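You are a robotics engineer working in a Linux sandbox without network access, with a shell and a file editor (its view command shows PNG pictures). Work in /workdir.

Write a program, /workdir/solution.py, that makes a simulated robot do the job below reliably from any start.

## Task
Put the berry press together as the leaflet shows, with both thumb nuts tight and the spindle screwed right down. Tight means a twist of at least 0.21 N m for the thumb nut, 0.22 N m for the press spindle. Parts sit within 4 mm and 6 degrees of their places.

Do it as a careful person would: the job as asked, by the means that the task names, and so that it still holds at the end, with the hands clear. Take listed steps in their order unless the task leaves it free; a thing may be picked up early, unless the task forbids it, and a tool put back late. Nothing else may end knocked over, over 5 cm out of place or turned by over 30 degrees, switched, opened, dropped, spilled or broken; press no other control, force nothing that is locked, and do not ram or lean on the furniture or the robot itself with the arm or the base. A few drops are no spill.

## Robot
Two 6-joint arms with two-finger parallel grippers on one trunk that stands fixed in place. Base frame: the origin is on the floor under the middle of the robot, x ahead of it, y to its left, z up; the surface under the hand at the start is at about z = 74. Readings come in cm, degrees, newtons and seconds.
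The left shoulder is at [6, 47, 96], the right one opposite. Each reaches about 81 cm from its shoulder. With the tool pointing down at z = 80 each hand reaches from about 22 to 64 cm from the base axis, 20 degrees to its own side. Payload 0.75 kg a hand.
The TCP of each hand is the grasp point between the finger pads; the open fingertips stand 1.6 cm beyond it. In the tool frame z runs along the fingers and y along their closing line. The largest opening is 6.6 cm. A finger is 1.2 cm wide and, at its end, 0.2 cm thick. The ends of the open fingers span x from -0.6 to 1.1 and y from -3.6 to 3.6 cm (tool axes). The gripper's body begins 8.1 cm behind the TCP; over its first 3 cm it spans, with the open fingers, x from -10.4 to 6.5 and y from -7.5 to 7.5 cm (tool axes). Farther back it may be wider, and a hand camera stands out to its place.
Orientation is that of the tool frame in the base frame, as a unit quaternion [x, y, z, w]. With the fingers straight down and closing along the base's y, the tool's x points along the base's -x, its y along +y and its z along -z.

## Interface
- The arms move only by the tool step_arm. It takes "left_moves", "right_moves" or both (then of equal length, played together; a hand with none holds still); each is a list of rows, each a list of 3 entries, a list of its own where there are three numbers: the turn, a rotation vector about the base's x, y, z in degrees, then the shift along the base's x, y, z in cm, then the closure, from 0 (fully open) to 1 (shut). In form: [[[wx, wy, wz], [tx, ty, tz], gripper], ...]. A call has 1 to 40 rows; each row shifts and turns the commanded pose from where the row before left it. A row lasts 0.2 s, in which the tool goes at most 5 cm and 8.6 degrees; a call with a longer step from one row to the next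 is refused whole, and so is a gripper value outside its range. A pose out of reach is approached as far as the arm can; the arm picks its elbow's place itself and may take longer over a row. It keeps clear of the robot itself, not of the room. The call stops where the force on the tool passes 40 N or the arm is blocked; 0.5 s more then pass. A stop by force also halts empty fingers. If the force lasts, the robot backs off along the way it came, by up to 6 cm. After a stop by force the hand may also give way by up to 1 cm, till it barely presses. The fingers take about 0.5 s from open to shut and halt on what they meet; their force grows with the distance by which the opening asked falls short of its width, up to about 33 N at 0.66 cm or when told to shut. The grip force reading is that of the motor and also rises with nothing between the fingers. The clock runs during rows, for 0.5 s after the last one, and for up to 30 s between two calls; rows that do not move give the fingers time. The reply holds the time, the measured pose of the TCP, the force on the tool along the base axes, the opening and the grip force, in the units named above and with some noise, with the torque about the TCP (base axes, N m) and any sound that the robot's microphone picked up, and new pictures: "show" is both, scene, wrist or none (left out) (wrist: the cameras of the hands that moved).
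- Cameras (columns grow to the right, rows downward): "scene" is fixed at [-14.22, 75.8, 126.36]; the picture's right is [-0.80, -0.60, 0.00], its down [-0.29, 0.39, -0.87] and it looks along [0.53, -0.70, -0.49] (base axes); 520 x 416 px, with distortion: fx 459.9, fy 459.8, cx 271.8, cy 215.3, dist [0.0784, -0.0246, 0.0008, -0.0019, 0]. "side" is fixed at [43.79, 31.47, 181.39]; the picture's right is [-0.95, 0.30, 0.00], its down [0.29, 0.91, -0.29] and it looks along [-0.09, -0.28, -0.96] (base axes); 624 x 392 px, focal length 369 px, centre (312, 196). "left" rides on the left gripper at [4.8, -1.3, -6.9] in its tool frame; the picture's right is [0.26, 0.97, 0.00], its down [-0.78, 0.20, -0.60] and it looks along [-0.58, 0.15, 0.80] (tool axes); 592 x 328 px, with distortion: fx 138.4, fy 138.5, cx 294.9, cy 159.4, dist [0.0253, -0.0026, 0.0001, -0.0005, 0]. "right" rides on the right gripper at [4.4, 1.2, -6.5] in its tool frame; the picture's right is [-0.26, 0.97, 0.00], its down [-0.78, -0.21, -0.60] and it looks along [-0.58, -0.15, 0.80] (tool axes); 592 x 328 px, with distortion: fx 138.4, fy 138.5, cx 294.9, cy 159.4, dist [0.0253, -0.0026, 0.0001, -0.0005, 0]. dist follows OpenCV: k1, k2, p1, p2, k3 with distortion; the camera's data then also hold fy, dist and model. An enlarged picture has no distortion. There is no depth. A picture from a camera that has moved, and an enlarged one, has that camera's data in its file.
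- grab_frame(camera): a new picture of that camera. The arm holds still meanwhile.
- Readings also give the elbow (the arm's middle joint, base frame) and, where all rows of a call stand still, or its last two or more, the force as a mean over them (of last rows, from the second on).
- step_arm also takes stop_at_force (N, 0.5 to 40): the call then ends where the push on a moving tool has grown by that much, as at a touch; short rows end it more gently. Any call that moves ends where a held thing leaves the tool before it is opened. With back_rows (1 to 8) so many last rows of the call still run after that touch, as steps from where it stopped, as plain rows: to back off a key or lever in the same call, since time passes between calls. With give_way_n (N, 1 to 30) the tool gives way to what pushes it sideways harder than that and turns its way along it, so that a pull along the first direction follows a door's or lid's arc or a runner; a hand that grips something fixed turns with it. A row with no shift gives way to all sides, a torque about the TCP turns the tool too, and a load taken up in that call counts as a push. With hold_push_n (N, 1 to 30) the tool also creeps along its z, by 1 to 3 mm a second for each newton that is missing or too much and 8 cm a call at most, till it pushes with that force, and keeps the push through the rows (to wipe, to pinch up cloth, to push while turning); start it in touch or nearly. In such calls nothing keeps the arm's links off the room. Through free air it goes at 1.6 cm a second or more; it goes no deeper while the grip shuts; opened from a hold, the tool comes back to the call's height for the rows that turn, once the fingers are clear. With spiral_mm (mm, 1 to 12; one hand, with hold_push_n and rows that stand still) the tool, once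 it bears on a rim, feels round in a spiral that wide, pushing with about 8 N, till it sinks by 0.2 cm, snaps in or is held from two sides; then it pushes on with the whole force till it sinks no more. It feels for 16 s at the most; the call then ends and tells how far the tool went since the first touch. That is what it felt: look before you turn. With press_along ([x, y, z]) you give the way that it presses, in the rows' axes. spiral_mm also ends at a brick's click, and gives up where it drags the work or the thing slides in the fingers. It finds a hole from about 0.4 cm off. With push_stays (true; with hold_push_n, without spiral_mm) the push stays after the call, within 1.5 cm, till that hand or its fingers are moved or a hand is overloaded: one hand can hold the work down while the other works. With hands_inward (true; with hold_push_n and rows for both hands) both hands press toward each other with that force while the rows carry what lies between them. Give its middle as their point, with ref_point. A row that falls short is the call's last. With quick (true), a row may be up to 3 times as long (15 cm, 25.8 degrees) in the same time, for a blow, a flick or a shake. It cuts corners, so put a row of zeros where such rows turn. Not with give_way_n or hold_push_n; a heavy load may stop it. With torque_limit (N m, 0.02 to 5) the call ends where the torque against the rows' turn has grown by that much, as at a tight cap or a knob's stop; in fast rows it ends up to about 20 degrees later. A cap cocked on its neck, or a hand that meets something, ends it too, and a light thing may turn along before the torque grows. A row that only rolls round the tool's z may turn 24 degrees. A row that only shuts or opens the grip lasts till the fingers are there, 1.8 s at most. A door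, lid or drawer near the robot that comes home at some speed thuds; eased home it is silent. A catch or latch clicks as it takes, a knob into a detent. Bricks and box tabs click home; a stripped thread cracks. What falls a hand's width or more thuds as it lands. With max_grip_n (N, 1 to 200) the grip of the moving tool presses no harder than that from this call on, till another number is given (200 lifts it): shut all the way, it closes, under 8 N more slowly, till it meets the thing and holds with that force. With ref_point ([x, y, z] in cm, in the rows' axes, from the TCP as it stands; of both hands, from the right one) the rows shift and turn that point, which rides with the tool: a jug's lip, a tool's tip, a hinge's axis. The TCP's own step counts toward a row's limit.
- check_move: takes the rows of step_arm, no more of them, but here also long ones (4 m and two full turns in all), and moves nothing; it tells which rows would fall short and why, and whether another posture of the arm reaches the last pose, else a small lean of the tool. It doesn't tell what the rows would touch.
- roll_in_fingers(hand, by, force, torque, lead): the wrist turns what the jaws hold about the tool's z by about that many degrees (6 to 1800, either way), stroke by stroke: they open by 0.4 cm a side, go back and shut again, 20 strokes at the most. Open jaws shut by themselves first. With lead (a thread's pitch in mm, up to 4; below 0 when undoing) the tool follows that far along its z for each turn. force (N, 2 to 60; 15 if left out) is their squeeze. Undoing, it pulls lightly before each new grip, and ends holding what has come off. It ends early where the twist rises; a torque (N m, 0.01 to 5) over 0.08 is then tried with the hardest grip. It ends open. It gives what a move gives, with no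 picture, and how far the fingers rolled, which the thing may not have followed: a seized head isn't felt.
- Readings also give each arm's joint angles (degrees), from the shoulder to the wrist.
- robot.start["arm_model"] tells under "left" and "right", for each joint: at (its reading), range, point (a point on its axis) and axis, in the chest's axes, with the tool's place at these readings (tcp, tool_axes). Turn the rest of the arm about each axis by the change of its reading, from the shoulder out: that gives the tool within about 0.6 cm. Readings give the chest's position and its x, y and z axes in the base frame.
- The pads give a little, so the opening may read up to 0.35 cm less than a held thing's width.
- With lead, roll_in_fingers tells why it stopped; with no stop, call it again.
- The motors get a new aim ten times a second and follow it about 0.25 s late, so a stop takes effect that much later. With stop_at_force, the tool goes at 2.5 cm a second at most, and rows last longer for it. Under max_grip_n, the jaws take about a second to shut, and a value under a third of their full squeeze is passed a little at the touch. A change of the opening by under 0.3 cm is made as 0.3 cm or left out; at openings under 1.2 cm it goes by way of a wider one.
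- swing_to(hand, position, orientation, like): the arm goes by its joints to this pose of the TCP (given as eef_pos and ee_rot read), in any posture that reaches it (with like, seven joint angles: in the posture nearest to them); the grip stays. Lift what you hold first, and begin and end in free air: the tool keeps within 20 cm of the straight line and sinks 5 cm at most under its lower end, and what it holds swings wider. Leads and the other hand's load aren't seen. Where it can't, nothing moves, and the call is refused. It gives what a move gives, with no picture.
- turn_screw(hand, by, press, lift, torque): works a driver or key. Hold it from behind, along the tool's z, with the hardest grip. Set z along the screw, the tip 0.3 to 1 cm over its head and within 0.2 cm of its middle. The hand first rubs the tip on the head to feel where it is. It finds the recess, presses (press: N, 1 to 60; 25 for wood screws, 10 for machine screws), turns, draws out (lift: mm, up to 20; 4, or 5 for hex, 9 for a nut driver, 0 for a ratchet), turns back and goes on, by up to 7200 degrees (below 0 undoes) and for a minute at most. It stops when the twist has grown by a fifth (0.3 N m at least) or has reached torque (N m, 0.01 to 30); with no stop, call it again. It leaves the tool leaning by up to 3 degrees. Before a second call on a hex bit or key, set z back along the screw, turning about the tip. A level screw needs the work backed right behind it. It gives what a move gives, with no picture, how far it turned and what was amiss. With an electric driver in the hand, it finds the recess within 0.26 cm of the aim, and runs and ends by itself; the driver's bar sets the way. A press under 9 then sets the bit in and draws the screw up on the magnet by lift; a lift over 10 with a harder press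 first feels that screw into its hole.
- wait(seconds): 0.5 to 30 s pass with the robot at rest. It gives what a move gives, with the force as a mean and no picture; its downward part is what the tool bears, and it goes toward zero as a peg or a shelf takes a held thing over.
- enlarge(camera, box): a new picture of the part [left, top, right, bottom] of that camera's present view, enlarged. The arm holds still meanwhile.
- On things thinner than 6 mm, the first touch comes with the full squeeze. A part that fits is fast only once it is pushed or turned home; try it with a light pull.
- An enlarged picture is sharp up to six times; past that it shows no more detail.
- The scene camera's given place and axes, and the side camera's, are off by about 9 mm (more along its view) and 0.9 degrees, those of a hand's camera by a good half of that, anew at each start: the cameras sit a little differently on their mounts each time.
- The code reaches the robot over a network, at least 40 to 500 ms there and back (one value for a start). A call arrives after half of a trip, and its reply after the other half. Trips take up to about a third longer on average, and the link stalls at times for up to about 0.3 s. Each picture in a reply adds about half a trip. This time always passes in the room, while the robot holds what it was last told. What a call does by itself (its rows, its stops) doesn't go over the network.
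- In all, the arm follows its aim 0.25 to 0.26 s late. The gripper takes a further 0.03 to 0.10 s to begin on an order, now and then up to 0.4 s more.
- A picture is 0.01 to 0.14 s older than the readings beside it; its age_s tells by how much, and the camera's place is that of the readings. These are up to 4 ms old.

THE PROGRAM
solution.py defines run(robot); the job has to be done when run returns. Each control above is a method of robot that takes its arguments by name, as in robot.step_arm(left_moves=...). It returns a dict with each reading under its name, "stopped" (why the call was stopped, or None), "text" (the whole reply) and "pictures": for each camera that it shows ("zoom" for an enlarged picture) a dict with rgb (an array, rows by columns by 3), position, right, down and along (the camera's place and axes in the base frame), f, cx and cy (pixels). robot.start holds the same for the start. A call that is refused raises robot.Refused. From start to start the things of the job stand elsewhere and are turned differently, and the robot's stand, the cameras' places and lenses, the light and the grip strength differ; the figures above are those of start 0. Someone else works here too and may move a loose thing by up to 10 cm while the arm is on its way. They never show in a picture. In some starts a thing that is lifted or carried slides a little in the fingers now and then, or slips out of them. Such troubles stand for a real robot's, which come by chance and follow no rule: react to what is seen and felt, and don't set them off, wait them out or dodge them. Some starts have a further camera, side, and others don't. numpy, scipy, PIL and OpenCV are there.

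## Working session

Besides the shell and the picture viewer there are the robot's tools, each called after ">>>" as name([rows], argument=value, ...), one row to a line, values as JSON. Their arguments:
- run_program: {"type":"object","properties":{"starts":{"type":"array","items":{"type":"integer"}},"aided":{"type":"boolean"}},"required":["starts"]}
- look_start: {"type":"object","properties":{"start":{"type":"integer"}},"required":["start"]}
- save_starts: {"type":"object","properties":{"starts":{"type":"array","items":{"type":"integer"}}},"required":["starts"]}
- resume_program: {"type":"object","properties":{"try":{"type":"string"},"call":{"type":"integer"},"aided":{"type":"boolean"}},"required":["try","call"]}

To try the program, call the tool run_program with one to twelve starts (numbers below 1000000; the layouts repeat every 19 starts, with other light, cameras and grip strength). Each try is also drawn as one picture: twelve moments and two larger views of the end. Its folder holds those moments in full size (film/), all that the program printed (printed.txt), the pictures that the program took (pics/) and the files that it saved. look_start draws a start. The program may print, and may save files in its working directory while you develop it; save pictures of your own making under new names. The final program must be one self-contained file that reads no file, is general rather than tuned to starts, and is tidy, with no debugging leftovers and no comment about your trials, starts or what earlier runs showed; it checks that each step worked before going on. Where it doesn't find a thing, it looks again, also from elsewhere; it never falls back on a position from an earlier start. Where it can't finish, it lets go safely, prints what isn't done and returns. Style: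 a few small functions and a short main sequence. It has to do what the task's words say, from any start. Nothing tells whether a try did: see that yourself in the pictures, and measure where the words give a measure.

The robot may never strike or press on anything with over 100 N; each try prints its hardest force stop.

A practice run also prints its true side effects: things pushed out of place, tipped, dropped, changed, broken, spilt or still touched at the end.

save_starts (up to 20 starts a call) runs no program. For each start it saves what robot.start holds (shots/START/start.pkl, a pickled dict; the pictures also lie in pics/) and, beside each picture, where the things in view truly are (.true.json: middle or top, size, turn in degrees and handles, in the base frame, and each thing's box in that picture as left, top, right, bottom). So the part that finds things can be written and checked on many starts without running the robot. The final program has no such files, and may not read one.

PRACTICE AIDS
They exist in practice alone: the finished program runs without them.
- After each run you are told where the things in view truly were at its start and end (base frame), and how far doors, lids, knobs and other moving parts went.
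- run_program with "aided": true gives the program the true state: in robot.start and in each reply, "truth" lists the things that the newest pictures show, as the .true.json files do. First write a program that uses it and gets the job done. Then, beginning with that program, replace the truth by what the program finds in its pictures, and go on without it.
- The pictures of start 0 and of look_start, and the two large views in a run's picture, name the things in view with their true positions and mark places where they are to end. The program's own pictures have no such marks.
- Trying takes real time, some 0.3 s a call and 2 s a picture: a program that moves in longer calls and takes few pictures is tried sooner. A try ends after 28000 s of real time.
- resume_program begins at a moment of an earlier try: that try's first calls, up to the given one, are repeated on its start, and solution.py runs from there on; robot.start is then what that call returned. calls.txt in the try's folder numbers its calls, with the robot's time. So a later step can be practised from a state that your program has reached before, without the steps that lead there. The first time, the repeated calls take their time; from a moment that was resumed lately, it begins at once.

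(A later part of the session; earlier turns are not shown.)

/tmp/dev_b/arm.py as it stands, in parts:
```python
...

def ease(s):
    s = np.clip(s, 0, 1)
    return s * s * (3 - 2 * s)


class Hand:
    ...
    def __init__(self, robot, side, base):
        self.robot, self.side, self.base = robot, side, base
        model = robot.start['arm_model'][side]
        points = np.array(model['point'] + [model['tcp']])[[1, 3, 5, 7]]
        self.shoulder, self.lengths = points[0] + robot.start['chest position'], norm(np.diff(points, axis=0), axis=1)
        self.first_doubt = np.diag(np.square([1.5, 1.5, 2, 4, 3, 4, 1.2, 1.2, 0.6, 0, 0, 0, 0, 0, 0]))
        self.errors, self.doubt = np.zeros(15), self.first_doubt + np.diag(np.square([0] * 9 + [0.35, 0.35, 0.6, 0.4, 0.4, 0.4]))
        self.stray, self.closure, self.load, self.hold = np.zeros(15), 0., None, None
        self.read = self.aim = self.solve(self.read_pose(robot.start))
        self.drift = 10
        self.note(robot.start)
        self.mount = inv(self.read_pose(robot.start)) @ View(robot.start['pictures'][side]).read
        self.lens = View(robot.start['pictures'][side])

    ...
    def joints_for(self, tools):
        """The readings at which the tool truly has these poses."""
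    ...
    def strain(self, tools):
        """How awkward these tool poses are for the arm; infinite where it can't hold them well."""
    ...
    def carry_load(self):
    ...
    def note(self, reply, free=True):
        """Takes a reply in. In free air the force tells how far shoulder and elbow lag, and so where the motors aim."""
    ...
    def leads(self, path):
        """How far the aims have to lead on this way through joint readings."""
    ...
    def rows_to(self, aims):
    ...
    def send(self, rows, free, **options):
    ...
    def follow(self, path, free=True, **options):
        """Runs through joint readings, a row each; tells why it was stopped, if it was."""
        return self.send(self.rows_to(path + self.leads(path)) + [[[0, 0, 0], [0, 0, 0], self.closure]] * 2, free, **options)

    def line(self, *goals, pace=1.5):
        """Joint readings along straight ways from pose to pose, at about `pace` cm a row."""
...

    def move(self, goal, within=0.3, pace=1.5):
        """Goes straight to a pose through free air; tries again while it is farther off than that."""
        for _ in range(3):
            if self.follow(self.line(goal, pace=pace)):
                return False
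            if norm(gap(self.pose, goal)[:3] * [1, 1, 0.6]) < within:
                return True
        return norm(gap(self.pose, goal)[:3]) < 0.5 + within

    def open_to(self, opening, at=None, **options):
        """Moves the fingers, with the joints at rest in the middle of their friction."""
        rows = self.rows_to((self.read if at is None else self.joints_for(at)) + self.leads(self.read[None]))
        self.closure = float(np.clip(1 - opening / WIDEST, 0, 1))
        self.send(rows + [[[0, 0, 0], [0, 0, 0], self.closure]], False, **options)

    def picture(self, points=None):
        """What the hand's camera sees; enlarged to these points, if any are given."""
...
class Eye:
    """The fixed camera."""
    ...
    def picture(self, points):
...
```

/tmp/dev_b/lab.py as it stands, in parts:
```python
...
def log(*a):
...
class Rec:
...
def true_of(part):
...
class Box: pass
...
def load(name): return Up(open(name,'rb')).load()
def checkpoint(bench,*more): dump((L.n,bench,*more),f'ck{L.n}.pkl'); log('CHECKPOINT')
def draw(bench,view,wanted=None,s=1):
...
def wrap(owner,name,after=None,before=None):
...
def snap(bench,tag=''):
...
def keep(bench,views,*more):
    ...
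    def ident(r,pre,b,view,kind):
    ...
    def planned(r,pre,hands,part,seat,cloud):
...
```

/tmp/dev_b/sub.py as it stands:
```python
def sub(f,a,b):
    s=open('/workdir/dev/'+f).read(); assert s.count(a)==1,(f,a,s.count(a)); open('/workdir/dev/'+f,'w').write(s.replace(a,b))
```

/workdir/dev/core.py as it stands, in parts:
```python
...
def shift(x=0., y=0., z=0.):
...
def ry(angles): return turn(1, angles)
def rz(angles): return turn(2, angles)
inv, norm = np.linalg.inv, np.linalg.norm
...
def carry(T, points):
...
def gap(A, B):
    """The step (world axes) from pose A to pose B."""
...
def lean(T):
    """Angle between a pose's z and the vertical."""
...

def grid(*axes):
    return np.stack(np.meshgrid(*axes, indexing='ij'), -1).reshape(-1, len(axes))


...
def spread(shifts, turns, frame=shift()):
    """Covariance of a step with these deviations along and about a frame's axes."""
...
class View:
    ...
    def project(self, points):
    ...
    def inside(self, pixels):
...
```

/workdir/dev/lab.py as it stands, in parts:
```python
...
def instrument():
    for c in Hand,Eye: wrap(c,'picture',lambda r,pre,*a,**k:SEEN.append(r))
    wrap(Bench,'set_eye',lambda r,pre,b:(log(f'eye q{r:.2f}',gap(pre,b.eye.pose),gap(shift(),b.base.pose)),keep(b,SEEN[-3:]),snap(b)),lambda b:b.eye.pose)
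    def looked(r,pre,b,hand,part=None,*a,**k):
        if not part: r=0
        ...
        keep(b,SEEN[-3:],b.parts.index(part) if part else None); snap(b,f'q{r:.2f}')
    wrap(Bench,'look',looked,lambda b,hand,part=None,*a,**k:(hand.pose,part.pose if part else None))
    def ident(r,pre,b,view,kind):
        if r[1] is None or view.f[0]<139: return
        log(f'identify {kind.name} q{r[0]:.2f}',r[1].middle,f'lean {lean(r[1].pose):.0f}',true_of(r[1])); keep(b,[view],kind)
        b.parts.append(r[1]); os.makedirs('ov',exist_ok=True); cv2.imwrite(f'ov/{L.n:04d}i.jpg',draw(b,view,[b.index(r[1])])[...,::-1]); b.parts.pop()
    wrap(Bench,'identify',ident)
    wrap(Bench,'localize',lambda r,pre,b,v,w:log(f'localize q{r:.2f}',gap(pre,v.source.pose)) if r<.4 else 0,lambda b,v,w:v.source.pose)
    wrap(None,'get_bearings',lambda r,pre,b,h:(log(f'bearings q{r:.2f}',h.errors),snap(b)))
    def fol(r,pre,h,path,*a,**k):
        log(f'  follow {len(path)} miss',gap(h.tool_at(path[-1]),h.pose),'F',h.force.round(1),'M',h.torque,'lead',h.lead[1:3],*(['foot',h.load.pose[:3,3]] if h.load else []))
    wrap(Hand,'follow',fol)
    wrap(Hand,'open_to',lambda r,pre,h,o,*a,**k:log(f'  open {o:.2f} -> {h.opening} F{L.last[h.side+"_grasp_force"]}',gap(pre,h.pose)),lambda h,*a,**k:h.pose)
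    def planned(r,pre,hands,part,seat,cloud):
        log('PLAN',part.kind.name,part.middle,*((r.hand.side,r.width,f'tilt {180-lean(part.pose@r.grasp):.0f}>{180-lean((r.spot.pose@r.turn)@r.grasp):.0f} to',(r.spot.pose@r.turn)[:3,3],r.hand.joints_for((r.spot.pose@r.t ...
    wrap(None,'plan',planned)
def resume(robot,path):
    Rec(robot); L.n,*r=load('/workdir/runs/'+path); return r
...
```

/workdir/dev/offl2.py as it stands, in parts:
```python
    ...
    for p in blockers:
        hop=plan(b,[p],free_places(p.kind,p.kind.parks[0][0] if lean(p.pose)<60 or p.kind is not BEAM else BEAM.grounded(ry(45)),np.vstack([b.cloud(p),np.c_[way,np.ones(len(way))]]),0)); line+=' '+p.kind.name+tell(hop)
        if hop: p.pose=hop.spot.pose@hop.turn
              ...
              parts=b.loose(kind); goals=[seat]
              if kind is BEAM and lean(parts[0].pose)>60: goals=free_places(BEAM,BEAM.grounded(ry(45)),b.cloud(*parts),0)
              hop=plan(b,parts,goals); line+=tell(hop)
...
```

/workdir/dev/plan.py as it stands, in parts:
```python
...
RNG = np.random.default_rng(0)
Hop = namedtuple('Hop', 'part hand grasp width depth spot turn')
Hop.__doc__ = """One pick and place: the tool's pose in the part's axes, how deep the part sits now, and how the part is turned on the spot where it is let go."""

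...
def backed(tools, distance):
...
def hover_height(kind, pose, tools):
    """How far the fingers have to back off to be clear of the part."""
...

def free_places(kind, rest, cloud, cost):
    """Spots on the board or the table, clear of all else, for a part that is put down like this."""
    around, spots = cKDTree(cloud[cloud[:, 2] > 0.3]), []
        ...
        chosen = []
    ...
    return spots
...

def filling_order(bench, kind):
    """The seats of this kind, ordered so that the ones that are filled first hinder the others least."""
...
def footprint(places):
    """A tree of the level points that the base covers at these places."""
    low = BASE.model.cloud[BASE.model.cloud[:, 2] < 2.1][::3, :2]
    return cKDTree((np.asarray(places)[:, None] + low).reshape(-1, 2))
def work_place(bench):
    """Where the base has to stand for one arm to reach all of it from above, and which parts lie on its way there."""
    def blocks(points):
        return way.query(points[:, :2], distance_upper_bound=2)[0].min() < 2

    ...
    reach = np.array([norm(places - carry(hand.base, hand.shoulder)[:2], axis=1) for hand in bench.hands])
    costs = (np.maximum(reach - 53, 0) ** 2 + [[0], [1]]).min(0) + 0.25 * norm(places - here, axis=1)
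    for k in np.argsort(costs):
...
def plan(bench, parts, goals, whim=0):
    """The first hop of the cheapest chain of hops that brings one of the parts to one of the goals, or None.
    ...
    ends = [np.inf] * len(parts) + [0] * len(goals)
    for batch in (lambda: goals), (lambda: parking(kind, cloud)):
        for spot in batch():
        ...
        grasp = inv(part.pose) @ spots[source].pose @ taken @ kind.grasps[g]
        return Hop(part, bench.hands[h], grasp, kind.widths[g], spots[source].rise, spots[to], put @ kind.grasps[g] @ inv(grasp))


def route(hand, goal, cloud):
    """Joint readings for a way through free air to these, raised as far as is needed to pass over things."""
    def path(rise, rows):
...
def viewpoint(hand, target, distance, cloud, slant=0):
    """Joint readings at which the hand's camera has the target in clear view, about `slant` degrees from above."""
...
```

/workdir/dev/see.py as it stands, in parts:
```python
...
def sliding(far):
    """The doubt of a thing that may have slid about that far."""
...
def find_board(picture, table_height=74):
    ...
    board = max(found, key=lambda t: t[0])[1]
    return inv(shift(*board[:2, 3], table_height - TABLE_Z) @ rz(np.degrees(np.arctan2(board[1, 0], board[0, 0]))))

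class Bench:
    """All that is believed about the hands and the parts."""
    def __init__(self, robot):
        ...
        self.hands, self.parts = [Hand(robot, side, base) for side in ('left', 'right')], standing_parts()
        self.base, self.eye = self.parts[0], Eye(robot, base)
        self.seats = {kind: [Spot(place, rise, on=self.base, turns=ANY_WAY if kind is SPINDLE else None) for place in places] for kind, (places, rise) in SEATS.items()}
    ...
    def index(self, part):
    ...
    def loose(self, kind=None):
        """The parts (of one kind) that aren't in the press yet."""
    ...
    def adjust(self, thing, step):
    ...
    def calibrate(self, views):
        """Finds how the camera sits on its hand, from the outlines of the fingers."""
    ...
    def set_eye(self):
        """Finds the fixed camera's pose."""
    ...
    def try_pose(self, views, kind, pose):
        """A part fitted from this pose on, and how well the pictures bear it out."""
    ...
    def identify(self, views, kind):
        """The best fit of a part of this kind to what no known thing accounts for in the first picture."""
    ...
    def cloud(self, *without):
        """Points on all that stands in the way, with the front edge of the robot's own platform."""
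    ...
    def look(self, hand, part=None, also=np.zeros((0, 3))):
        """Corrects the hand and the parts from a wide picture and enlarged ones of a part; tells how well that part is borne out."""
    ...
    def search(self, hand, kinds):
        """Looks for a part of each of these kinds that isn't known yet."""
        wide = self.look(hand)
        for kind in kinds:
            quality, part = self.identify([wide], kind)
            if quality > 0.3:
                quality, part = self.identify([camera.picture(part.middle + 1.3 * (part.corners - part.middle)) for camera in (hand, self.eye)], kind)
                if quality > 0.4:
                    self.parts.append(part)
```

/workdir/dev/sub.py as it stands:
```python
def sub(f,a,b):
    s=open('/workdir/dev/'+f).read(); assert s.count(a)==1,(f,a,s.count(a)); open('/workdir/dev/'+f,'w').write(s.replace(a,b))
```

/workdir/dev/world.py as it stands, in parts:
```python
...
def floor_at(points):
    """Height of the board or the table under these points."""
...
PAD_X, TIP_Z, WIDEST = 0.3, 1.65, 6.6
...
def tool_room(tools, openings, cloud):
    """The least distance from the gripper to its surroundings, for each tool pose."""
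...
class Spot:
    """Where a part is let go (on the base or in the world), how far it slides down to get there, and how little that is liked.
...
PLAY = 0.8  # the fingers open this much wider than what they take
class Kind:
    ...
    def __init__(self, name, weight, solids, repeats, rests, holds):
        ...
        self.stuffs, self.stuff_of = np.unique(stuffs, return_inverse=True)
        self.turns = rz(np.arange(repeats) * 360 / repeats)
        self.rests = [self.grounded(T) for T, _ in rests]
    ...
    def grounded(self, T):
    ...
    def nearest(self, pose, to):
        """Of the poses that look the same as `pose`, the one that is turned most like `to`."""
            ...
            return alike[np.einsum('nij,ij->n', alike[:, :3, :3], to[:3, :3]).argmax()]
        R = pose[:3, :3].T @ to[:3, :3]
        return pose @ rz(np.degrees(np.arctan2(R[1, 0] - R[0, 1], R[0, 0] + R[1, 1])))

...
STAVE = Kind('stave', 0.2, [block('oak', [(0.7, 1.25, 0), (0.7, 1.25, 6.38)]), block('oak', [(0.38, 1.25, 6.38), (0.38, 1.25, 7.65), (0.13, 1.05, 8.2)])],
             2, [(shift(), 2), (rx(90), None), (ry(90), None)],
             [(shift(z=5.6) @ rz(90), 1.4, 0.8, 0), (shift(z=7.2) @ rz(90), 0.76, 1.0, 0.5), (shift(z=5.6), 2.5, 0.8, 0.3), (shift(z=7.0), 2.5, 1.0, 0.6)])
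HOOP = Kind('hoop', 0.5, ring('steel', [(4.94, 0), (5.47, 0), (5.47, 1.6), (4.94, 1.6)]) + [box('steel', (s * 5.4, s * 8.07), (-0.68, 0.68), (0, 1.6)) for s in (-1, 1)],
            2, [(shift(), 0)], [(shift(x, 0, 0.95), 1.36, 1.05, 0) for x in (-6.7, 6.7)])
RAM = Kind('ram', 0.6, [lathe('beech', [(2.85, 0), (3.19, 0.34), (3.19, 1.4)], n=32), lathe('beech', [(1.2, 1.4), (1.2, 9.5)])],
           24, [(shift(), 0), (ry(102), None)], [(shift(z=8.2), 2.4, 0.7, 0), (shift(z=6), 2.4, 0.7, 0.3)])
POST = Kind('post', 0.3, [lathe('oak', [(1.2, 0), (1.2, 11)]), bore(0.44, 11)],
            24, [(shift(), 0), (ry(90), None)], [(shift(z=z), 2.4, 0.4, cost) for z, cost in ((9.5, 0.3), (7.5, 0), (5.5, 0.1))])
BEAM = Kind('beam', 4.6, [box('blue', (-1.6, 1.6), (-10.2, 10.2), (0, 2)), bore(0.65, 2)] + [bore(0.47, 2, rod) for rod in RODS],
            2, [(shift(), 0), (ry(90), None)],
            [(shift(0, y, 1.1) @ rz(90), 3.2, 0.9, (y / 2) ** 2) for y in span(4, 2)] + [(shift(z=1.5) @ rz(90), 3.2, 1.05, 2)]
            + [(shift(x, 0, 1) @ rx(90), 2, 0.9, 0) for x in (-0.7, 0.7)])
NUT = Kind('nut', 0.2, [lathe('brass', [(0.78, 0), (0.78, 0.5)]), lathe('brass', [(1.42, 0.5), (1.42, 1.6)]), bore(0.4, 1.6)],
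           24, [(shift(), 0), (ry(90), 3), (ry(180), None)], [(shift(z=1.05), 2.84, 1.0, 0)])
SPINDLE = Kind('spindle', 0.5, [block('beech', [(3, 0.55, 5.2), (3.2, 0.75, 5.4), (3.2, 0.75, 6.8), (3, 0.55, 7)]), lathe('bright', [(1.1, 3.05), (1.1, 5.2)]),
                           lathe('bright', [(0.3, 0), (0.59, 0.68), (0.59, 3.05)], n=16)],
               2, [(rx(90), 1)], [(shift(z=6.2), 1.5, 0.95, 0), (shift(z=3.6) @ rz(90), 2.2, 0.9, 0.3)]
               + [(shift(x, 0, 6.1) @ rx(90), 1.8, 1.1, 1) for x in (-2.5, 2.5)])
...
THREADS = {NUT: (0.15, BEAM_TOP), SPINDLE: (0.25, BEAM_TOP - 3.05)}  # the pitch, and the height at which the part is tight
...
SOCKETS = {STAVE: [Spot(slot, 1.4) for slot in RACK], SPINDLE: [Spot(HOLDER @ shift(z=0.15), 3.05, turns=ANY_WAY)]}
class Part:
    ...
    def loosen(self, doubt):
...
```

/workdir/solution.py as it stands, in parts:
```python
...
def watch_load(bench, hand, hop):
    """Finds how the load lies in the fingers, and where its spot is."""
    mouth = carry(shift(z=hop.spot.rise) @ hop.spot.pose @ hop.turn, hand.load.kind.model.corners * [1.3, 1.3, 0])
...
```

```bash
cd /workdir/dev; cat > /tmp/ed.py <<'E'
import sys; sys.path.insert(0,'/workdir/dev')
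from sub import sub
s=open('plan.py').read()
a=s.index('def free_places'); b=s.index('def filling_order')
s=s[:a]+'''def free_places(bench, kind, rest, cloud, cost=0):
    """Spots on the board or the table, handy and clear of all else, for a part that is put down like this."""
    around, spots = cKDTree(cloud[cloud[:, 2] > -0.5, :2]), []
    places = grid(np.arange(-22, 9, 2), np.arange(-48, 49, 2))
    places = np.c_[places, floor_at(places)]
    for yaw in [0] if kind.round and rest[2, 2] > 0.99 else range(0, 180 if rest[2, 2] > 0.99 else 360, 30):
        points = places[:, None] + carry(rz(yaw) @ rest, kind.model.cloud[::1 + len(kind.model.cloud) // 60])
        free = (np.ptp(floor_at(points * [[[[0.96]]], [[[1.04]]]]), axis=(0, 2)) == 0) & (np.abs(points[..., 0] + 7) < 17.5).all(1)
        free &= around.query(points[..., :2], distance_upper_bound=2.5)[0].min(1) > 2.5
        for handy in carry(bench.hands[0].base, [(32, y, 75) for y in (0, 0, 0, 25, -25)]):
            if free.any():
                place = places[free][(norm(places - handy, axis=1) - 3 * places[:, 2])[free].argmin()]
                free &= norm(places - place, axis=1) > 7
                spots.append(Spot(shift(*place) @ rz(yaw) @ rest, cost=cost))
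    return spots


def parking(bench, kind, cloud):
    """Spots where a part can be put down, to be taken again otherwise or by the other hand."""
    spots = [spot for spot in SOCKETS.get(kind, []) if norm(cloud - carry(spot.pose, [0, 0, 5.5]), axis=1).min() > 1.6]
    for rest, cost in kind.parks:
        spots += free_places(bench, kind, rest, cloud, cost)
    return spots


'''+s[b:]
open('plan.py','w').write(s)
sub('plan.py',"parking(kind, cloud))","parking(bench, kind, cloud))")
sub('plan.py',"distance_upper_bound=2)[0].min() < 2","distance_upper_bound=1.3)[0].min() < 1.3")
sub('plan.py',"[[0], [1]]","[[0], [2]]")
sub('plan.py',"[::3, :2]","[::2, :2]")
E
python /tmp/ed.py; sed -i 's/free_places(p.kind/free_places(b,p.kind/; s/free_places(BEAM/free_places(b,BEAM/' offl2.py
(python offl2.py 14 1 2 6 9 15 > /tmp/o1 2>&1 &  python offl2.py 17 12 18 0 4 > /tmp/o2 2>&1; wait); cat /tmp/o1 /tmp/o2
```

```text
14 (55, 2) [-13.5   4.5] beam L32/0 BASE L22/15 STAVE: L25/15#7 L14/38#6 L25/0#1 L8/0#2 L14/8#0 L14/8#3 L14/8#5 L14/0#4 HOOP: R14/22#0 RAM: R24/30#0 POST: L24/22#1 L24/15#0 BEAM: L32/0#0 NUT: R28/0>22#1 R28/7 L28/8#0 SPINDLE: R22/23>45 R22/15>75#0 BACK L22/22 15s
1 (45, 2) [-5.  4.] beam L32/0 BASE L22/0 STAVE: L25/8#7 L8/0#6 L25/0#1 L8/0#2 L14/8#0 L14/15#3 L14/8#5 L14/15#4 HOOP: R14/15#0 RAM: R24/30#0 POST: L24/22#1 L24/0#0 BEAM: L32/0#0 NUT: R28/8>30#1 L28/12>52#0 SPINDLE: R18/0 R22/15>75#0 BACK R22/22 14s
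2 (50, -8) [-5. -3.] BASE R22/0 STAVE: L14/0 R25/8#1 L14/45e29#2 L14/0 R25/0#7 L14/0 R8/0#6 L14/0 R14/8#0 L14/45#5 L14/0 R14/8#3 L14/0 R14/0#4 HOOP: R14/0#0 RAM: R24/16>8#0 POST: L24/30#0 L24/15 R24/0#1 BEAM: R32/30#0 NUT: R28/2>22#0 R28/0#1 SPINDLE: R18/0 R22/15>75#0 BACK R22/22 28s
6 (55, -3) [ -6.5 -12. ] BASE R22/8 STAVE: L14/0 R25/15#1 L14/0 R8/0#2 L14/0 R25/0#7 L14/0 R8/0#6 L14/0 R14/8#0 L14/0 R14/8#5 L14/8 R14/8#3 L14/15 R14/0#4 HOOP: R14/9>0#0 RAM: R24/8#0 POST: L24/45p24#0 L24/15 R24/0#1 BEAM: L32/0 R32/0#0 NUT: R28/2>22#0 R28/0#1 SPINDLE: R15/8#0 BACK R22/22 26s
9 (45, -13) [0. 0.] STAVE: R25/15#7 R14/38#6 R25/30#2 L14/0 R14/15#1 L14/0 R14/15#0 L14/0 R14/22#5 L14/0 R14/22#3 L14/0 R14/15#4 HOOP: R14/0#0 RAM: R24/0#0 POST: L24/30#0 L24/8 R24/0#1 BEAM: L32/0 R32/0#0 NUT: R28/15#0 R28/3>52#1 SPINDLE: R18/0 R22/15>75#0 29s
15 (40, -8) [0. 0.] STAVE: R25/22#6 L14/0 R14/15#7 L14/38#2 L14/0 R14/8#1 L14/30#5 L14/7 R14/0#0 L14/0 R14/8#3 L14/15#4 HOOP: R14/0#0 RAM: R24/0#0 POST: L24/22#0 L24/0 R24/0#1 BEAM: L32/30#0 NUT: R28/15#0 R28/15#1 SPINDLE: R22/15>75#0 24s
17 (55, 2) [-13.5   4.5] beam L20/2>45 BASE L22/15 STAVE: L25/15#7 L14/38#6 L25/0#1 L8/0#2 L14/8#0 L14/8#3 L14/8#5 L14/0#4 HOOP: R14/22#0 RAM: R24/9>30#0 POST: L24/22#1 L24/15#0 BEAM: L32/45>0#0 NUT: R28/15#1 R28/0>52p24#0 SPINDLE: R15/30#0 BACK L22/22 10s
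12 (45, -3) [-5. -3.] BASE R22/0 STAVE: L14/0 R25/15#1 L14/30#2 L25/30#7 L14/0 R8/0#6 L14/0 R14/8#0 L14/22#5 L14/0 R14/8#3 L14/15#4 HOOP: R14/0#0 RAM: R24/8#0 POST: L24/15#0 L24/0 R24/0#1 BEAM: L32/30#0 NUT: R28/1>22#0 R28/0#1 SPINDLE: R15/8#0 BACK L22/22 20s
18 (45, -8) [-1.5 -1.5] BASE R22/0 STAVE: R25/22#1 L14/38#2 R25/38#7 L14/0 R8/0#6 L14/0 R14/8#0 L14/38#5 L14/0 R14/8#3 L14/0 R14/0#4 HOOP: R14/0#0 RAM: R24/7#0 POST: L24/30#0 L24/0 R24/0#1 BEAM: L20/3>45 L32/38#0 NUT: R28/5>30#0 R28/0#1 SPINDLE: R18/0 R22/15>75#0 BACK R22/22 25s
0 (45, 7) [-2.  2.] BASE L22/0 STAVE: L25/8#7 L8/0#6 L25/0#1 L8/0#2 L14/8#0 L14/15#3 L14/8#5 L14/15#4 HOOP: R14/0 L14/0#0 RAM: R24/38#0 POST: L24/22#1 L24/0#0 BEAM: L32/8#0 NUT: R28/15#1 R28/0 L28/0#0 SPINDLE: R22/15>75#0 BACK L22/22 14s
4 (40, 2) [-2.   2.5] BASE L22/0 STAVE: L25/8#6 L14/15#7 L25/0#2 L14/7#1 L14/0#0 L14/15#3 L14/8#5 L14/15#4 HOOP: R14/7#0 RAM: R24/22#0 POST: L24/22#1 L24/0#0 BEAM: L32/15#0 NUT: R28/7#1 R28/15 R28/45#0 SPINDLE: R15/22#0 BACK R22/22 12s
```

```bash
cd /workdir/dev; cat > /tmp/ed.py <<'E'
import sys; sys.path.insert(0,'/workdir/dev')
from sub import sub
sub('arm.py','''def ease(s):''','''class Mishap(Exception):
    """Something went wrong that is worth another try."""


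def ease(s):''')
sub('arm.py','''        """Runs through joint readings, a row each; tells why it was stopped, if it was."""
        return self.send(self.rows_to(path + self.leads(path)) + [[[0, 0, 0], [0, 0, 0], self.closure]] * 2, free, **options)
''','''        """Runs through joint readings, a row each; tells why it was stopped, if it was. free: no touch is expected."""
        stopped = self.send(self.rows_to(path + self.leads(path)) + [[[0, 0, 0], [0, 0, 0], self.closure]] * 2, free, **options)
        if stopped and self.load:
            self.note(self.robot.wait(seconds=0.6), False)
        if self.load and self.opening < self.hop.width - 0.55:
            raise Mishap(f'the {self.load.kind.name} slipped out of the fingers')
        if stopped and free:
            raise Mishap(stopped)
        return stopped
''')
a=open('arm.py').read(); i=a.index('    def move(self'); j=a.index('    def open_to')
open('arm.py','w').write(a[:i]+'''    def off(self, goal):
        """How far the tool, or the foot of its load, is beside where this pose has it; height counts less."""
        points = carry(self.hold, self.load.kind.foot) if self.load else [[0, 0, 1]]
        return norm((carry(goal, points) - carry(self.pose, points)) * [1, 1, 0.3], axis=1).max()

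    def move(self, goal, within=0.3, pace=1.5, free=True):
        """Goes straight to a pose; tries again while it is farther off than that."""
        for _ in range(4):
            self.follow(self.line(goal, pace=pace), free)
            if self.off(goal) < within:
                break

'''+a[j:])
sub('arm.py',"self.stray, self.closure, self.load, self.hold = np.zeros(15), 0., None, None","self.stray, self.closure, self.load, self.hold, self.hop = np.zeros(15), 0., None, None, None")
sub('world.py',"""        self.turns = rz(""","""        self.foot = self.model.corners * [0.85, 0.85, 0] * (name in ('hoop', 'beam'))
        self.turns = rz(""")
sub('plan.py',"Hop = namedtuple('Hop', 'part hand grasp width depth spot turn')","Hop = namedtuple('Hop', 'part hand grasp width source spot turn')")
sub('plan.py',"how deep the part sits now, and how the part is turned on the spot where it is let go","the spots from and to which it goes, and how the part is turned there")
sub('plan.py',"kind.widths[g], spots[source].rise, spots[to]","kind.widths[g], Spot(part.pose, spots[source].rise), spots[to]")
sub('plan.py','''def route(''','''def plan_stroke(bench, part):
    """A hop that only takes hold of a part on its thread, and how many degrees clockwise it can be turned in that hold."""
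    kind, cloud, options = part.kind, bench.cloud(part), []
    pose = shift(*part.pose[:3, 3]) @ rz(heading(part.pose))
    for hand in bench.hands:
        for g in np.flatnonzero((lean(kind.grasps) > 141) & (kind.costs == 0)):
            tools = pose @ rz(np.arange(0, -720, -15)) @ kind.grasps[g]
            costs = np.maximum(hand.strain(tools), hand.strain(backed(tools, 2.5)))
            costs[np.tile(tool_room(tools[:24], kind.widths[g] + PLAY, cloud) < 0.2, 2)] = np.inf
            smooth = np.abs(np.diff(hand.joints_for(tools), axis=0)).max(1) < 40
            for first in range(0, 24, 24 // len(kind.turns)):
                steps = min(np.argmin(np.r_[(np.isfinite(costs[1:]) & smooth)[first:], False]), 18)
                worth = steps - (180 - lean(kind.grasps[g])) / 4 - costs[first:first + steps + 1].max() / 2
                options.append((worth, len(options), 15 * steps, Hop(part, hand, inv(pose) @ tools[first], kind.widths[g], Spot(part.pose), None, None)))
    worth, _, angle, hop = max(options)
    return (hop, angle) if np.isfinite(worth) and angle else (None, 0)


def route(''')
sub('core.py','''def grid(''','''def heading(T):
    return np.degrees(np.arctan2(T[1, 0] - T[0, 1], T[0, 0] + T[1, 1]))


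def grid(''')
sub('world.py',"""        R = pose[:3, :3].T @ to[:3, :3]
        return pose @ rz(np.degrees(np.arctan2(R[1, 0] - R[0, 1], R[0, 0] + R[1, 1])))""","""        return pose @ rz(heading(inv(pose) @ to))""")
sub('see.py',"rz(np.degrees(np.arctan2(board[1, 0], board[0, 0])))","rz(heading(board))")
sub('see.py',"        self.base, self.eye = self.parts[0], Eye(robot, base)","        self.base, self.eye, self.lost, self.lookouts, self.mishaps = self.parts[0], Eye(robot, base), [], [], 0")
sub('see.py','''        wide = self.look(hand)
        for kind in kinds:
''','''        wide = self.look(hand)
        for kind in kinds:
''')
E
python /tmp/ed.py; cat > act.py <<'E'
from see import *


# ------------------------------------------------------------------ getting about, and finding things

PARKED = np.array([0, -5, 90, 0, 80, 0.])
LOOKOUTS = [(-12, 18, 0), (-9, -14, 0), (-12, -28, 0), (4, -30, 0), (-14, -5, 0), (-8, -40, 0), (-8, 40, 0), (5, 25, 0), (10, 0, 0)]
FAINT = 0.3  # with less support than this a part isn't where it is believed to be


def park(bench, hand):
    if norm(hand.read - PARKED) > 10:
        hand.follow(route(hand, PARKED, bench.cloud(hand.load)))


def travel(bench, hand, joints):
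    """Takes a hand over the things to these joint readings, with the other one out of the way."""
    park(bench, bench.hands[hand is bench.hands[0]])
    hand.follow(route(hand, joints, bench.cloud(hand.load)))


def get_bearings(bench):
    """Calibrates each hand's camera on its fingers, and finds all cameras' places from the board."""
    for hand in bench.hands:
        views = [hand.picture()]
        bench.calibrate(views)
        for opening in (1.5, 3.5):
            hand.open_to(opening)
            views.append(hand.picture(carry(hand.pose, grid([-1, 1.5], [-2.5, 2.5], [-3, 2]))))
        bench.calibrate(views)
        hand.open_to(WIDEST)
        bench.look(hand)
    for hand in bench.hands:
        park(bench, hand)
    bench.set_eye()
    bench.lookouts = list(LOOKOUTS)


def missing(bench):
    return [kind for kind in (HOOP, BEAM, RAM, POST, STAVE, SPINDLE, NUT) for _ in range(len(bench.seats[kind]) - sum(part.kind is kind for part in bench.parts))]


def view_from_above(bench, target, distance, slant=0):
    """Brings the nearer hand's camera over a place; returns that hand, or None if neither gets there."""
    for hand in sorted(bench.hands, key=lambda hand: norm(carry(hand.base, hand.shoulder) - target)):
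        joints = viewpoint(hand, target, distance, bench.cloud(), slant)
        if joints is not None:
            travel(bench, hand, joints)
            return hand


def survey(bench):
    """Looks from one lookout after another till all parts are known."""
    while bench.lookouts and missing(bench):
        hand = view_from_above(bench, bench.lookouts.pop(0), 30, RNG.uniform(0, 35) * bool(bench.mishaps))
        if hand:
            bench.search(hand, missing(bench))


def forget(bench, part):
    """Gives a part up as lost, to be sought around where it was last."""
    x, y, _ = part.middle
    bench.parts.remove(part)
    bench.lost.append(part)
    bench.lookouts = [(x + dx, y + dy, 0) for dx, dy in ((0, 0), (-7, 0), (7, 0), (0, -9), (0, 9))] + LOOKOUTS


# ------------------------------------------------------------------ handling

def take_hold(bench, hop):
    """Brings the fingers round the part, as the pictures show it, and shuts them, which centres and squares it."""
    def tool(back=0):
        return backed(part.pose @ hop.grasp, back)

    hand, part, pinch = hop.hand, hop.part, shift(PAD_X, 0, 1)
    height = hover_height(part.kind, part.pose, tool())
    travel(bench, hand, hand.joints_for(tool(height + 1.5)))
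    part.loosen(spread(0.05, 1) if hop.source.rise or part.seat else spread(0.25, 1))
    for _ in range(3):
        if bench.look(hand, part) < FAINT and part is not bench.base:
            forget(bench, part)
            raise Mishap(f'the {part.kind.name} is not where it was')
        if norm(carry(part.pose, part.kind.model.corners) - carry(hop.source.pose, part.kind.model.corners), axis=1).max() > 2:
            raise Mishap(f'the {part.kind.name} lies otherwise than planned')
        off = hand.off(tool(height))
        hand.move(tool(height), 0.25)
        if off < 1.2:
            break
    hand.open_to(hop.width + PLAY)
    hand.hop = hop
    hand.move(tool(), 0.2, pace=0.8)
    hand.open_to(0, tool())
    if abs(hand.opening - hop.width + 0.15) > 0.35:
        raise Mishap(f'the fingers missed the {part.kind.name}')
    x, _, z, _, swing, _ = gap(shift(), inv(hand.pose @ pinch) @ tool() @ pinch)
    return pinch @ shift(x, 0, z) @ ry(swing) @ inv(hop.grasp @ pinch)


def pick_up(bench, hop):
    hand, part = hop.hand, hop.part
    hand.hold, hand.load, part.doubt = take_hold(bench, hop), part, 0
    part.loosen(spread((0.15, 0.05, 0.15), (2, 2, 1.5), inv(hand.hold) @ shift(PAD_X, 0, 1)))
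    hand.follow(hand.line(shift(z=hop.source.rise + 2) @ hand.pose, pace=0.8), free=not hop.source.rise)


def let_go(hand):
    """Opens the fingers and takes them clear."""
    hop, hand.hop, hand.load = hand.hop, None, None
    hand.open_to(max(hop.width + PLAY, hand.opening))
    hand.follow(hand.line(backed(hand.pose, hover_height(hop.part.kind, hop.part.pose, hand.pose)), pace=0.8))
    hand.open_to(WIDEST)


def watch_load(bench, hop):
    """Finds how the load lies in the fingers, and where its spot is."""
    hand, part = hop.hand, hop.part
    part.loosen(spread((0.1, 0.02, 0.1), (0.7, 2, 0.5), inv(hand.hold) @ shift(PAD_X, 0, 1)))
    bench.look(hand, part, carry(shift(z=hop.spot.rise) @ hop.spot.pose @ hop.turn, part.kind.model.corners * [1.3, 1.3, 0]))


def heights(hop):
    """How far the lowest and the highest edge of the part's foot are over its spot."""
    over = (carry(hop.part.pose, hop.part.kind.foot) - carry(hop.spot.pose @ hop.turn, hop.part.kind.foot))[:, 2]
    return over.min(), over.max()


def sink(hand, bottom, step):
    """Goes down onto a pose in steps, so short that it never presses hard, till it is there or the load is held up."""
    while (before := hand.pose[2, 3] - bottom[2, 3]) > -0.1:
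        wanted = min(step, max(before + 0.3, 0.6))
        hand.follow(hand.line(shift(z=before - wanted) @ bottom, pace=0.5), free=False)
        if before - hand.pose[2, 3] + bottom[2, 3] < 0.35 * wanted or hand.force[2] > 12:
            break


def lower(bench, hop):
    """Lowers the load onto its spot; where it is held up, lifts it a little and aims anew."""
    def tool(height, aside=(0, 0)):
        return shift(*aside, height) @ hop.spot.pose @ hop.turn @ inv(hand.hold)

    hand, rise = hop.hand, hop.spot.rise
    travel(bench, hand, hand.joints_for(tool(rise + 4)))
    watch_load(bench, hop)
    for attempt in range(8):
        aside = RNG.standard_normal(2) * 0.025 * min(attempt, 4)
        if heights(hop)[0] > rise:
            hand.move(tool(rise + 1.1), 0.25)
            watch_load(bench, hop)
            hand.move(tool(rise + 0.45, aside), 0.09 if rise else 0.3, pace=0.5)
            hand.follow(hand.line(tool(rise - 0.4, aside), pace=0.4), free=False)
        sink(hand, tool(0, aside), np.clip(rise / 4, 0.8, 2))
        bench.base.loosen(sliding(0.1))
        watch_load(bench, hop)
        low, high = heights(hop)
        if high < 0.33:
            return
        hand.follow(hand.line(shift(z=rise + 1 - low if high > rise - 0.8 else 0.8) @ hand.pose, pace=0.5), free=False)
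    raise Mishap(f'the {hop.part.kind.name} does not go down')


def put_down(bench, hop):
    """Lowers the load, lets it go, and looks where it has come to rest."""
    lower(bench, hop)
    part = hop.part
    let_go(hop.hand)
    part.pose, part.doubt = hop.spot.pose @ hop.turn, 0
    part.loosen(spread((0.1, 0.1, 0.2), 2))
    if bench.look(hop.hand, part) < FAINT:
        forget(bench, part)


def free_hands(bench):
    """After a mishap: puts back what is still held, gives up what fell, and takes the fingers clear."""
    for hand in bench.hands:
        hop = hand.hop
        if hand.load and hand.opening < hop.width - 0.55:
            if hop.spot and norm((hop.part.pose - hop.spot.pose)[:2, 3]) < 1.5:
                hop.part.pose = hop.spot.pose @ hop.turn
            forget(bench, hop.part)
        elif hand.load and hop.spot and hop.spot is not hop.source:
            hand.hop = hop._replace(spot=hop.source, turn=shift())
            hand.follow(hand.line(shift(z=max(hop.spot.rise + 2 - heights(hop)[0], 0)) @ hand.pose, pace=0.8), free=False)
            put_down(bench, hand.hop)
        if hand.hop:
            let_go(hand)


# ------------------------------------------------------------------ the steps of the job; each is repeated till it tells that it is done

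def shift_part(bench, parts, goals):
    """Makes the first hop of the way of one of these parts to one of the goals."""
    hop = plan(bench, parts, goals, whim=min(bench.mishaps, 3))
    if not hop:
        raise Mishap(f'no grasp is found for the {parts[0].kind.name}')
    pick_up(bench, hop)
    put_down(bench, hop)


def set_aside(bench, part, way=np.zeros((0, 2))):
    """Moves a part to a free place. A beam on its side is let go half turned back, so that it comes to lie flat."""
    rest = BEAM.grounded(ry(45)) if part.kind is BEAM and lean(part.pose) > 60 else part.kind.parks[0][0]
    shift_part(bench, [part], free_places(bench, part.kind, rest, np.vstack([bench.cloud(part), np.c_[way, np.ones(len(way))]])))


def slide_base(bench, place):
    """Drags the base by its spout."""
    base = bench.base
    if norm(gap(base.pose, place) * [1, 1, 0, 0, 0, 0.1]) < 1:
        return True
    hop = plan(bench, [base], [Spot(place)], whim=min(bench.mishaps, 3))
    if not hop:
        raise Mishap('no grasp is found for the base')
    hold = take_hold(bench, hop)
    hop.hand.follow(hop.hand.line(place @ inv(hold), pace=0.5), free=False)
    bench.adjust(base, gap(shift(), inv(base.pose) @ hop.hand.pose @ hold) * [1, 1, 0, 0, 0, 1])
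    base.stray = np.zeros(6)
    base.loosen(sliding(0.7))
    let_go(hop.hand)
    bench.look(hop.hand, base)


def fill(bench, kind, seat):
    """Brings a part of this kind into its seat."""
    parts = bench.loose(kind)
    for part in parts:
        step = gap(seat.pose, kind.nearest(part.pose, seat.pose) if seat.turns is None else part.pose)
        if norm(step[:3]) < 0.35 and norm(step[3:5 + (seat.turns is None)]) < 5:
            part.seat = seat
            return True
    if not parts:
        bench.lookouts = list(LOOKOUTS)
        raise Mishap(f'no {kind.name} is to be seen')
    if kind is BEAM and lean(parts[0].pose) > 60:
        set_aside(bench, parts[0])
    else:
        shift_part(bench, parts, [seat])


def turn_once(bench, part):
    """One clockwise stroke on a nut or the spindle. Tells after how many degrees the twist stopped it, if it did."""
    hop, angle = plan_stroke(bench, part)
    if not hop:
        raise Mishap(f'no grasp is found to turn the {part.kind.name}')
    hand, pitch = hop.hand, THREADS[part.kind][0]
    hand.hold, hand.load = take_hold(bench, hop), part
    hand.carry_load()
    start, axis = hand.pose, shift(*part.pose[:3, 3])
    tools = [axis @ shift(z=-pitch * a / 360) @ rz(-a) @ inv(axis) @ start for a in np.arange(5, angle + 1, 5)]
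    stopped = hand.follow(hand.joints_for(np.array(tools)), free=False, torque_limit=0.33)
    turned = (10 - heading(hand.pose @ inv(start))) % 360 - 10
    let_go(hand)
    part.loosen(spread(0.1, (1, 1, 5)))
    bench.base.loosen(sliding(0.15))
    return turned if stopped else None


def persist(bench, step, *args, tries=12):
    bench.mishaps = 0
    for _ in range(tries):
        try:
            free_hands(bench)
            survey(bench)
            if step(bench, *args):
                return True
        except Mishap as mishap:
            bench.mishaps += 1
            print('Trying again:', mishap)
    return False
E
cat > /tmp/ed.py <<'E'
import sys; sys.path.insert(0,'/workdir/dev')
from sub import sub
sub('see.py','''        wide = self.look(hand)
        for kind in kinds:
            quality, part = self.identify([wide], kind)
            if quality > 0.3:
                quality, part = self.identify([camera.picture(part.middle + 1.3 * (part.corners - part.middle)) for camera in (hand, self.eye)], kind)
                if quality > 0.4:
                    self.parts.append(part)
''','''        def close_ups(part):
            return [camera.picture(part.middle + 1.3 * (part.corners - part.middle)) for camera in (hand, self.eye)]

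        wide = self.look(hand)
        for kind in kinds:
            last = next((part for part in self.lost if part.kind is kind), None)
            quality, part = self.try_pose(close_ups(last), kind, last.pose) if last and wide.inside(wide.project(last.corners)).all() else (0, None)
            if quality < 0.45:
                quality, part = self.identify([wide], kind)
                quality, part = self.identify(close_ups(part), kind) if quality > 0.3 else (0, None)
            if quality > 0.4:
                self.parts.append(part)
                self.lost = [other for other in self.lost if other is not last]
''')
sub('lab.py',"wrap(Bench,'localize',lambda r,pre,b,v,w:log(f'localize q{r:.2f}',gap(pre,v.source.pose)) if r<.4 else 0,lambda b,v,w:v.source.pose)",
"wrap(Bench,'pin',lambda r,pre,b,t,v,w,wi,en:log(f'pin {t.side if t in b.hands else t.kind.name} q{r:.2f}',gap(pre,t.pose)) if wi and (r<.35 or norm(gap(pre,t.pose)[:3])>1) else 0,lambda b,t,*a:t.pose)")
sub('lab.py',"    wrap(None,'get_bearings',lambda r,pre,b,h:(log(f'bearings q{r:.2f}',h.errors),snap(b)))\n","")
sub('lab.py',"""    def ident(r,pre,b,view,kind):
        if r[1] is None or view.f[0]<139: return""","""    def ident(r,pre,b,views,kind):
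        view=views[0]
        if r[1] is None or len(views)<2: return""")
sub('lab.py',"keep(b,[view],kind)","keep(b,views,kind)")
sub('lab.py',"draw(b,view,[b.index(r[1])])[...,::-1]); b.parts.pop()","np.hstack([cv2.resize(x,(x.shape[1]*328//x.shape[0],328)) for x in (draw(b,v,[b.index(r[1])]) for v in views)])[...,::-1]); b.parts.pop()")
s=open('lab.py').read(); a=s.index('    def planned('); b=s.index('def resume')
s=s[:a]+'''    def planned(r,pre,b,parts,goals,whim=0):
        log('PLAN',parts[0].kind.name,*((r.part.middle,r.hand.side,r.width,f'tilt {180-lean(r.part.pose@r.grasp):.0f}>{180-lean((r.spot.pose@r.turn)@r.grasp):.0f} to',(r.spot.pose@r.turn)[:3,3],r.hand.joints_for((r.spot.pose@r.turn)@r.grasp).round()) if r else ['NONE']))
    wrap(None,'plan',planned)
    wrap(None,'plan_stroke',lambda r,pre,b,p:log('STROKE',p.kind.name,p.pose[:3,3],r[1],*([r[0].hand.side,f'tilt {180-lean(r[0].grasp):.0f}'] if r[0] else [])))
    wrap(None,'turn_once',lambda r,pre,b,p:log('TURNED',r))
    wrap(None,'forget',lambda r,pre,b,p:log('FORGET',p.kind.name,p.middle,true_of(p)))
    wrap(None,'persist',lambda r,pre,b,step,*a,**k:(log('DONE' if r else 'FAILED',step.__name__,getattr(a[0],'name','') if a else '',f'mishaps {b.mishaps} cpu {time.process_time():.0f}'),checkpoint(b)))
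    init=Mishap.__init__
    Mishap.__init__=lambda s,*a:(init(s,*a),log('MISHAP',*a))[0]
'''+s[b:]
open('lab.py','w').write(s)
E
python /tmp/ed.py; cat > e6.py <<'E'
def make_room(bench):
    place, blockers, way = work_place(bench)
    log('WORK',place[:2,3],[p.kind.name for p in blockers])
    if blockers: set_aside(bench, blockers[0], way)
    return not blockers
@guarded
def run(robot):
    bench=Bench(Rec(robot)); get_bearings(bench)
    persist(bench,make_room)
    persist(bench,slide_base,work_place(bench)[0],tries=4)
    for hand in bench.hands: park(bench,hand)
    print(gap(shift(),bench.base.pose))
E
cd ..; ./build.sh core.py world.py arm.py plan.py see.py act.py lab.py e6.py && python solution.py
```

```text
(no output)
```

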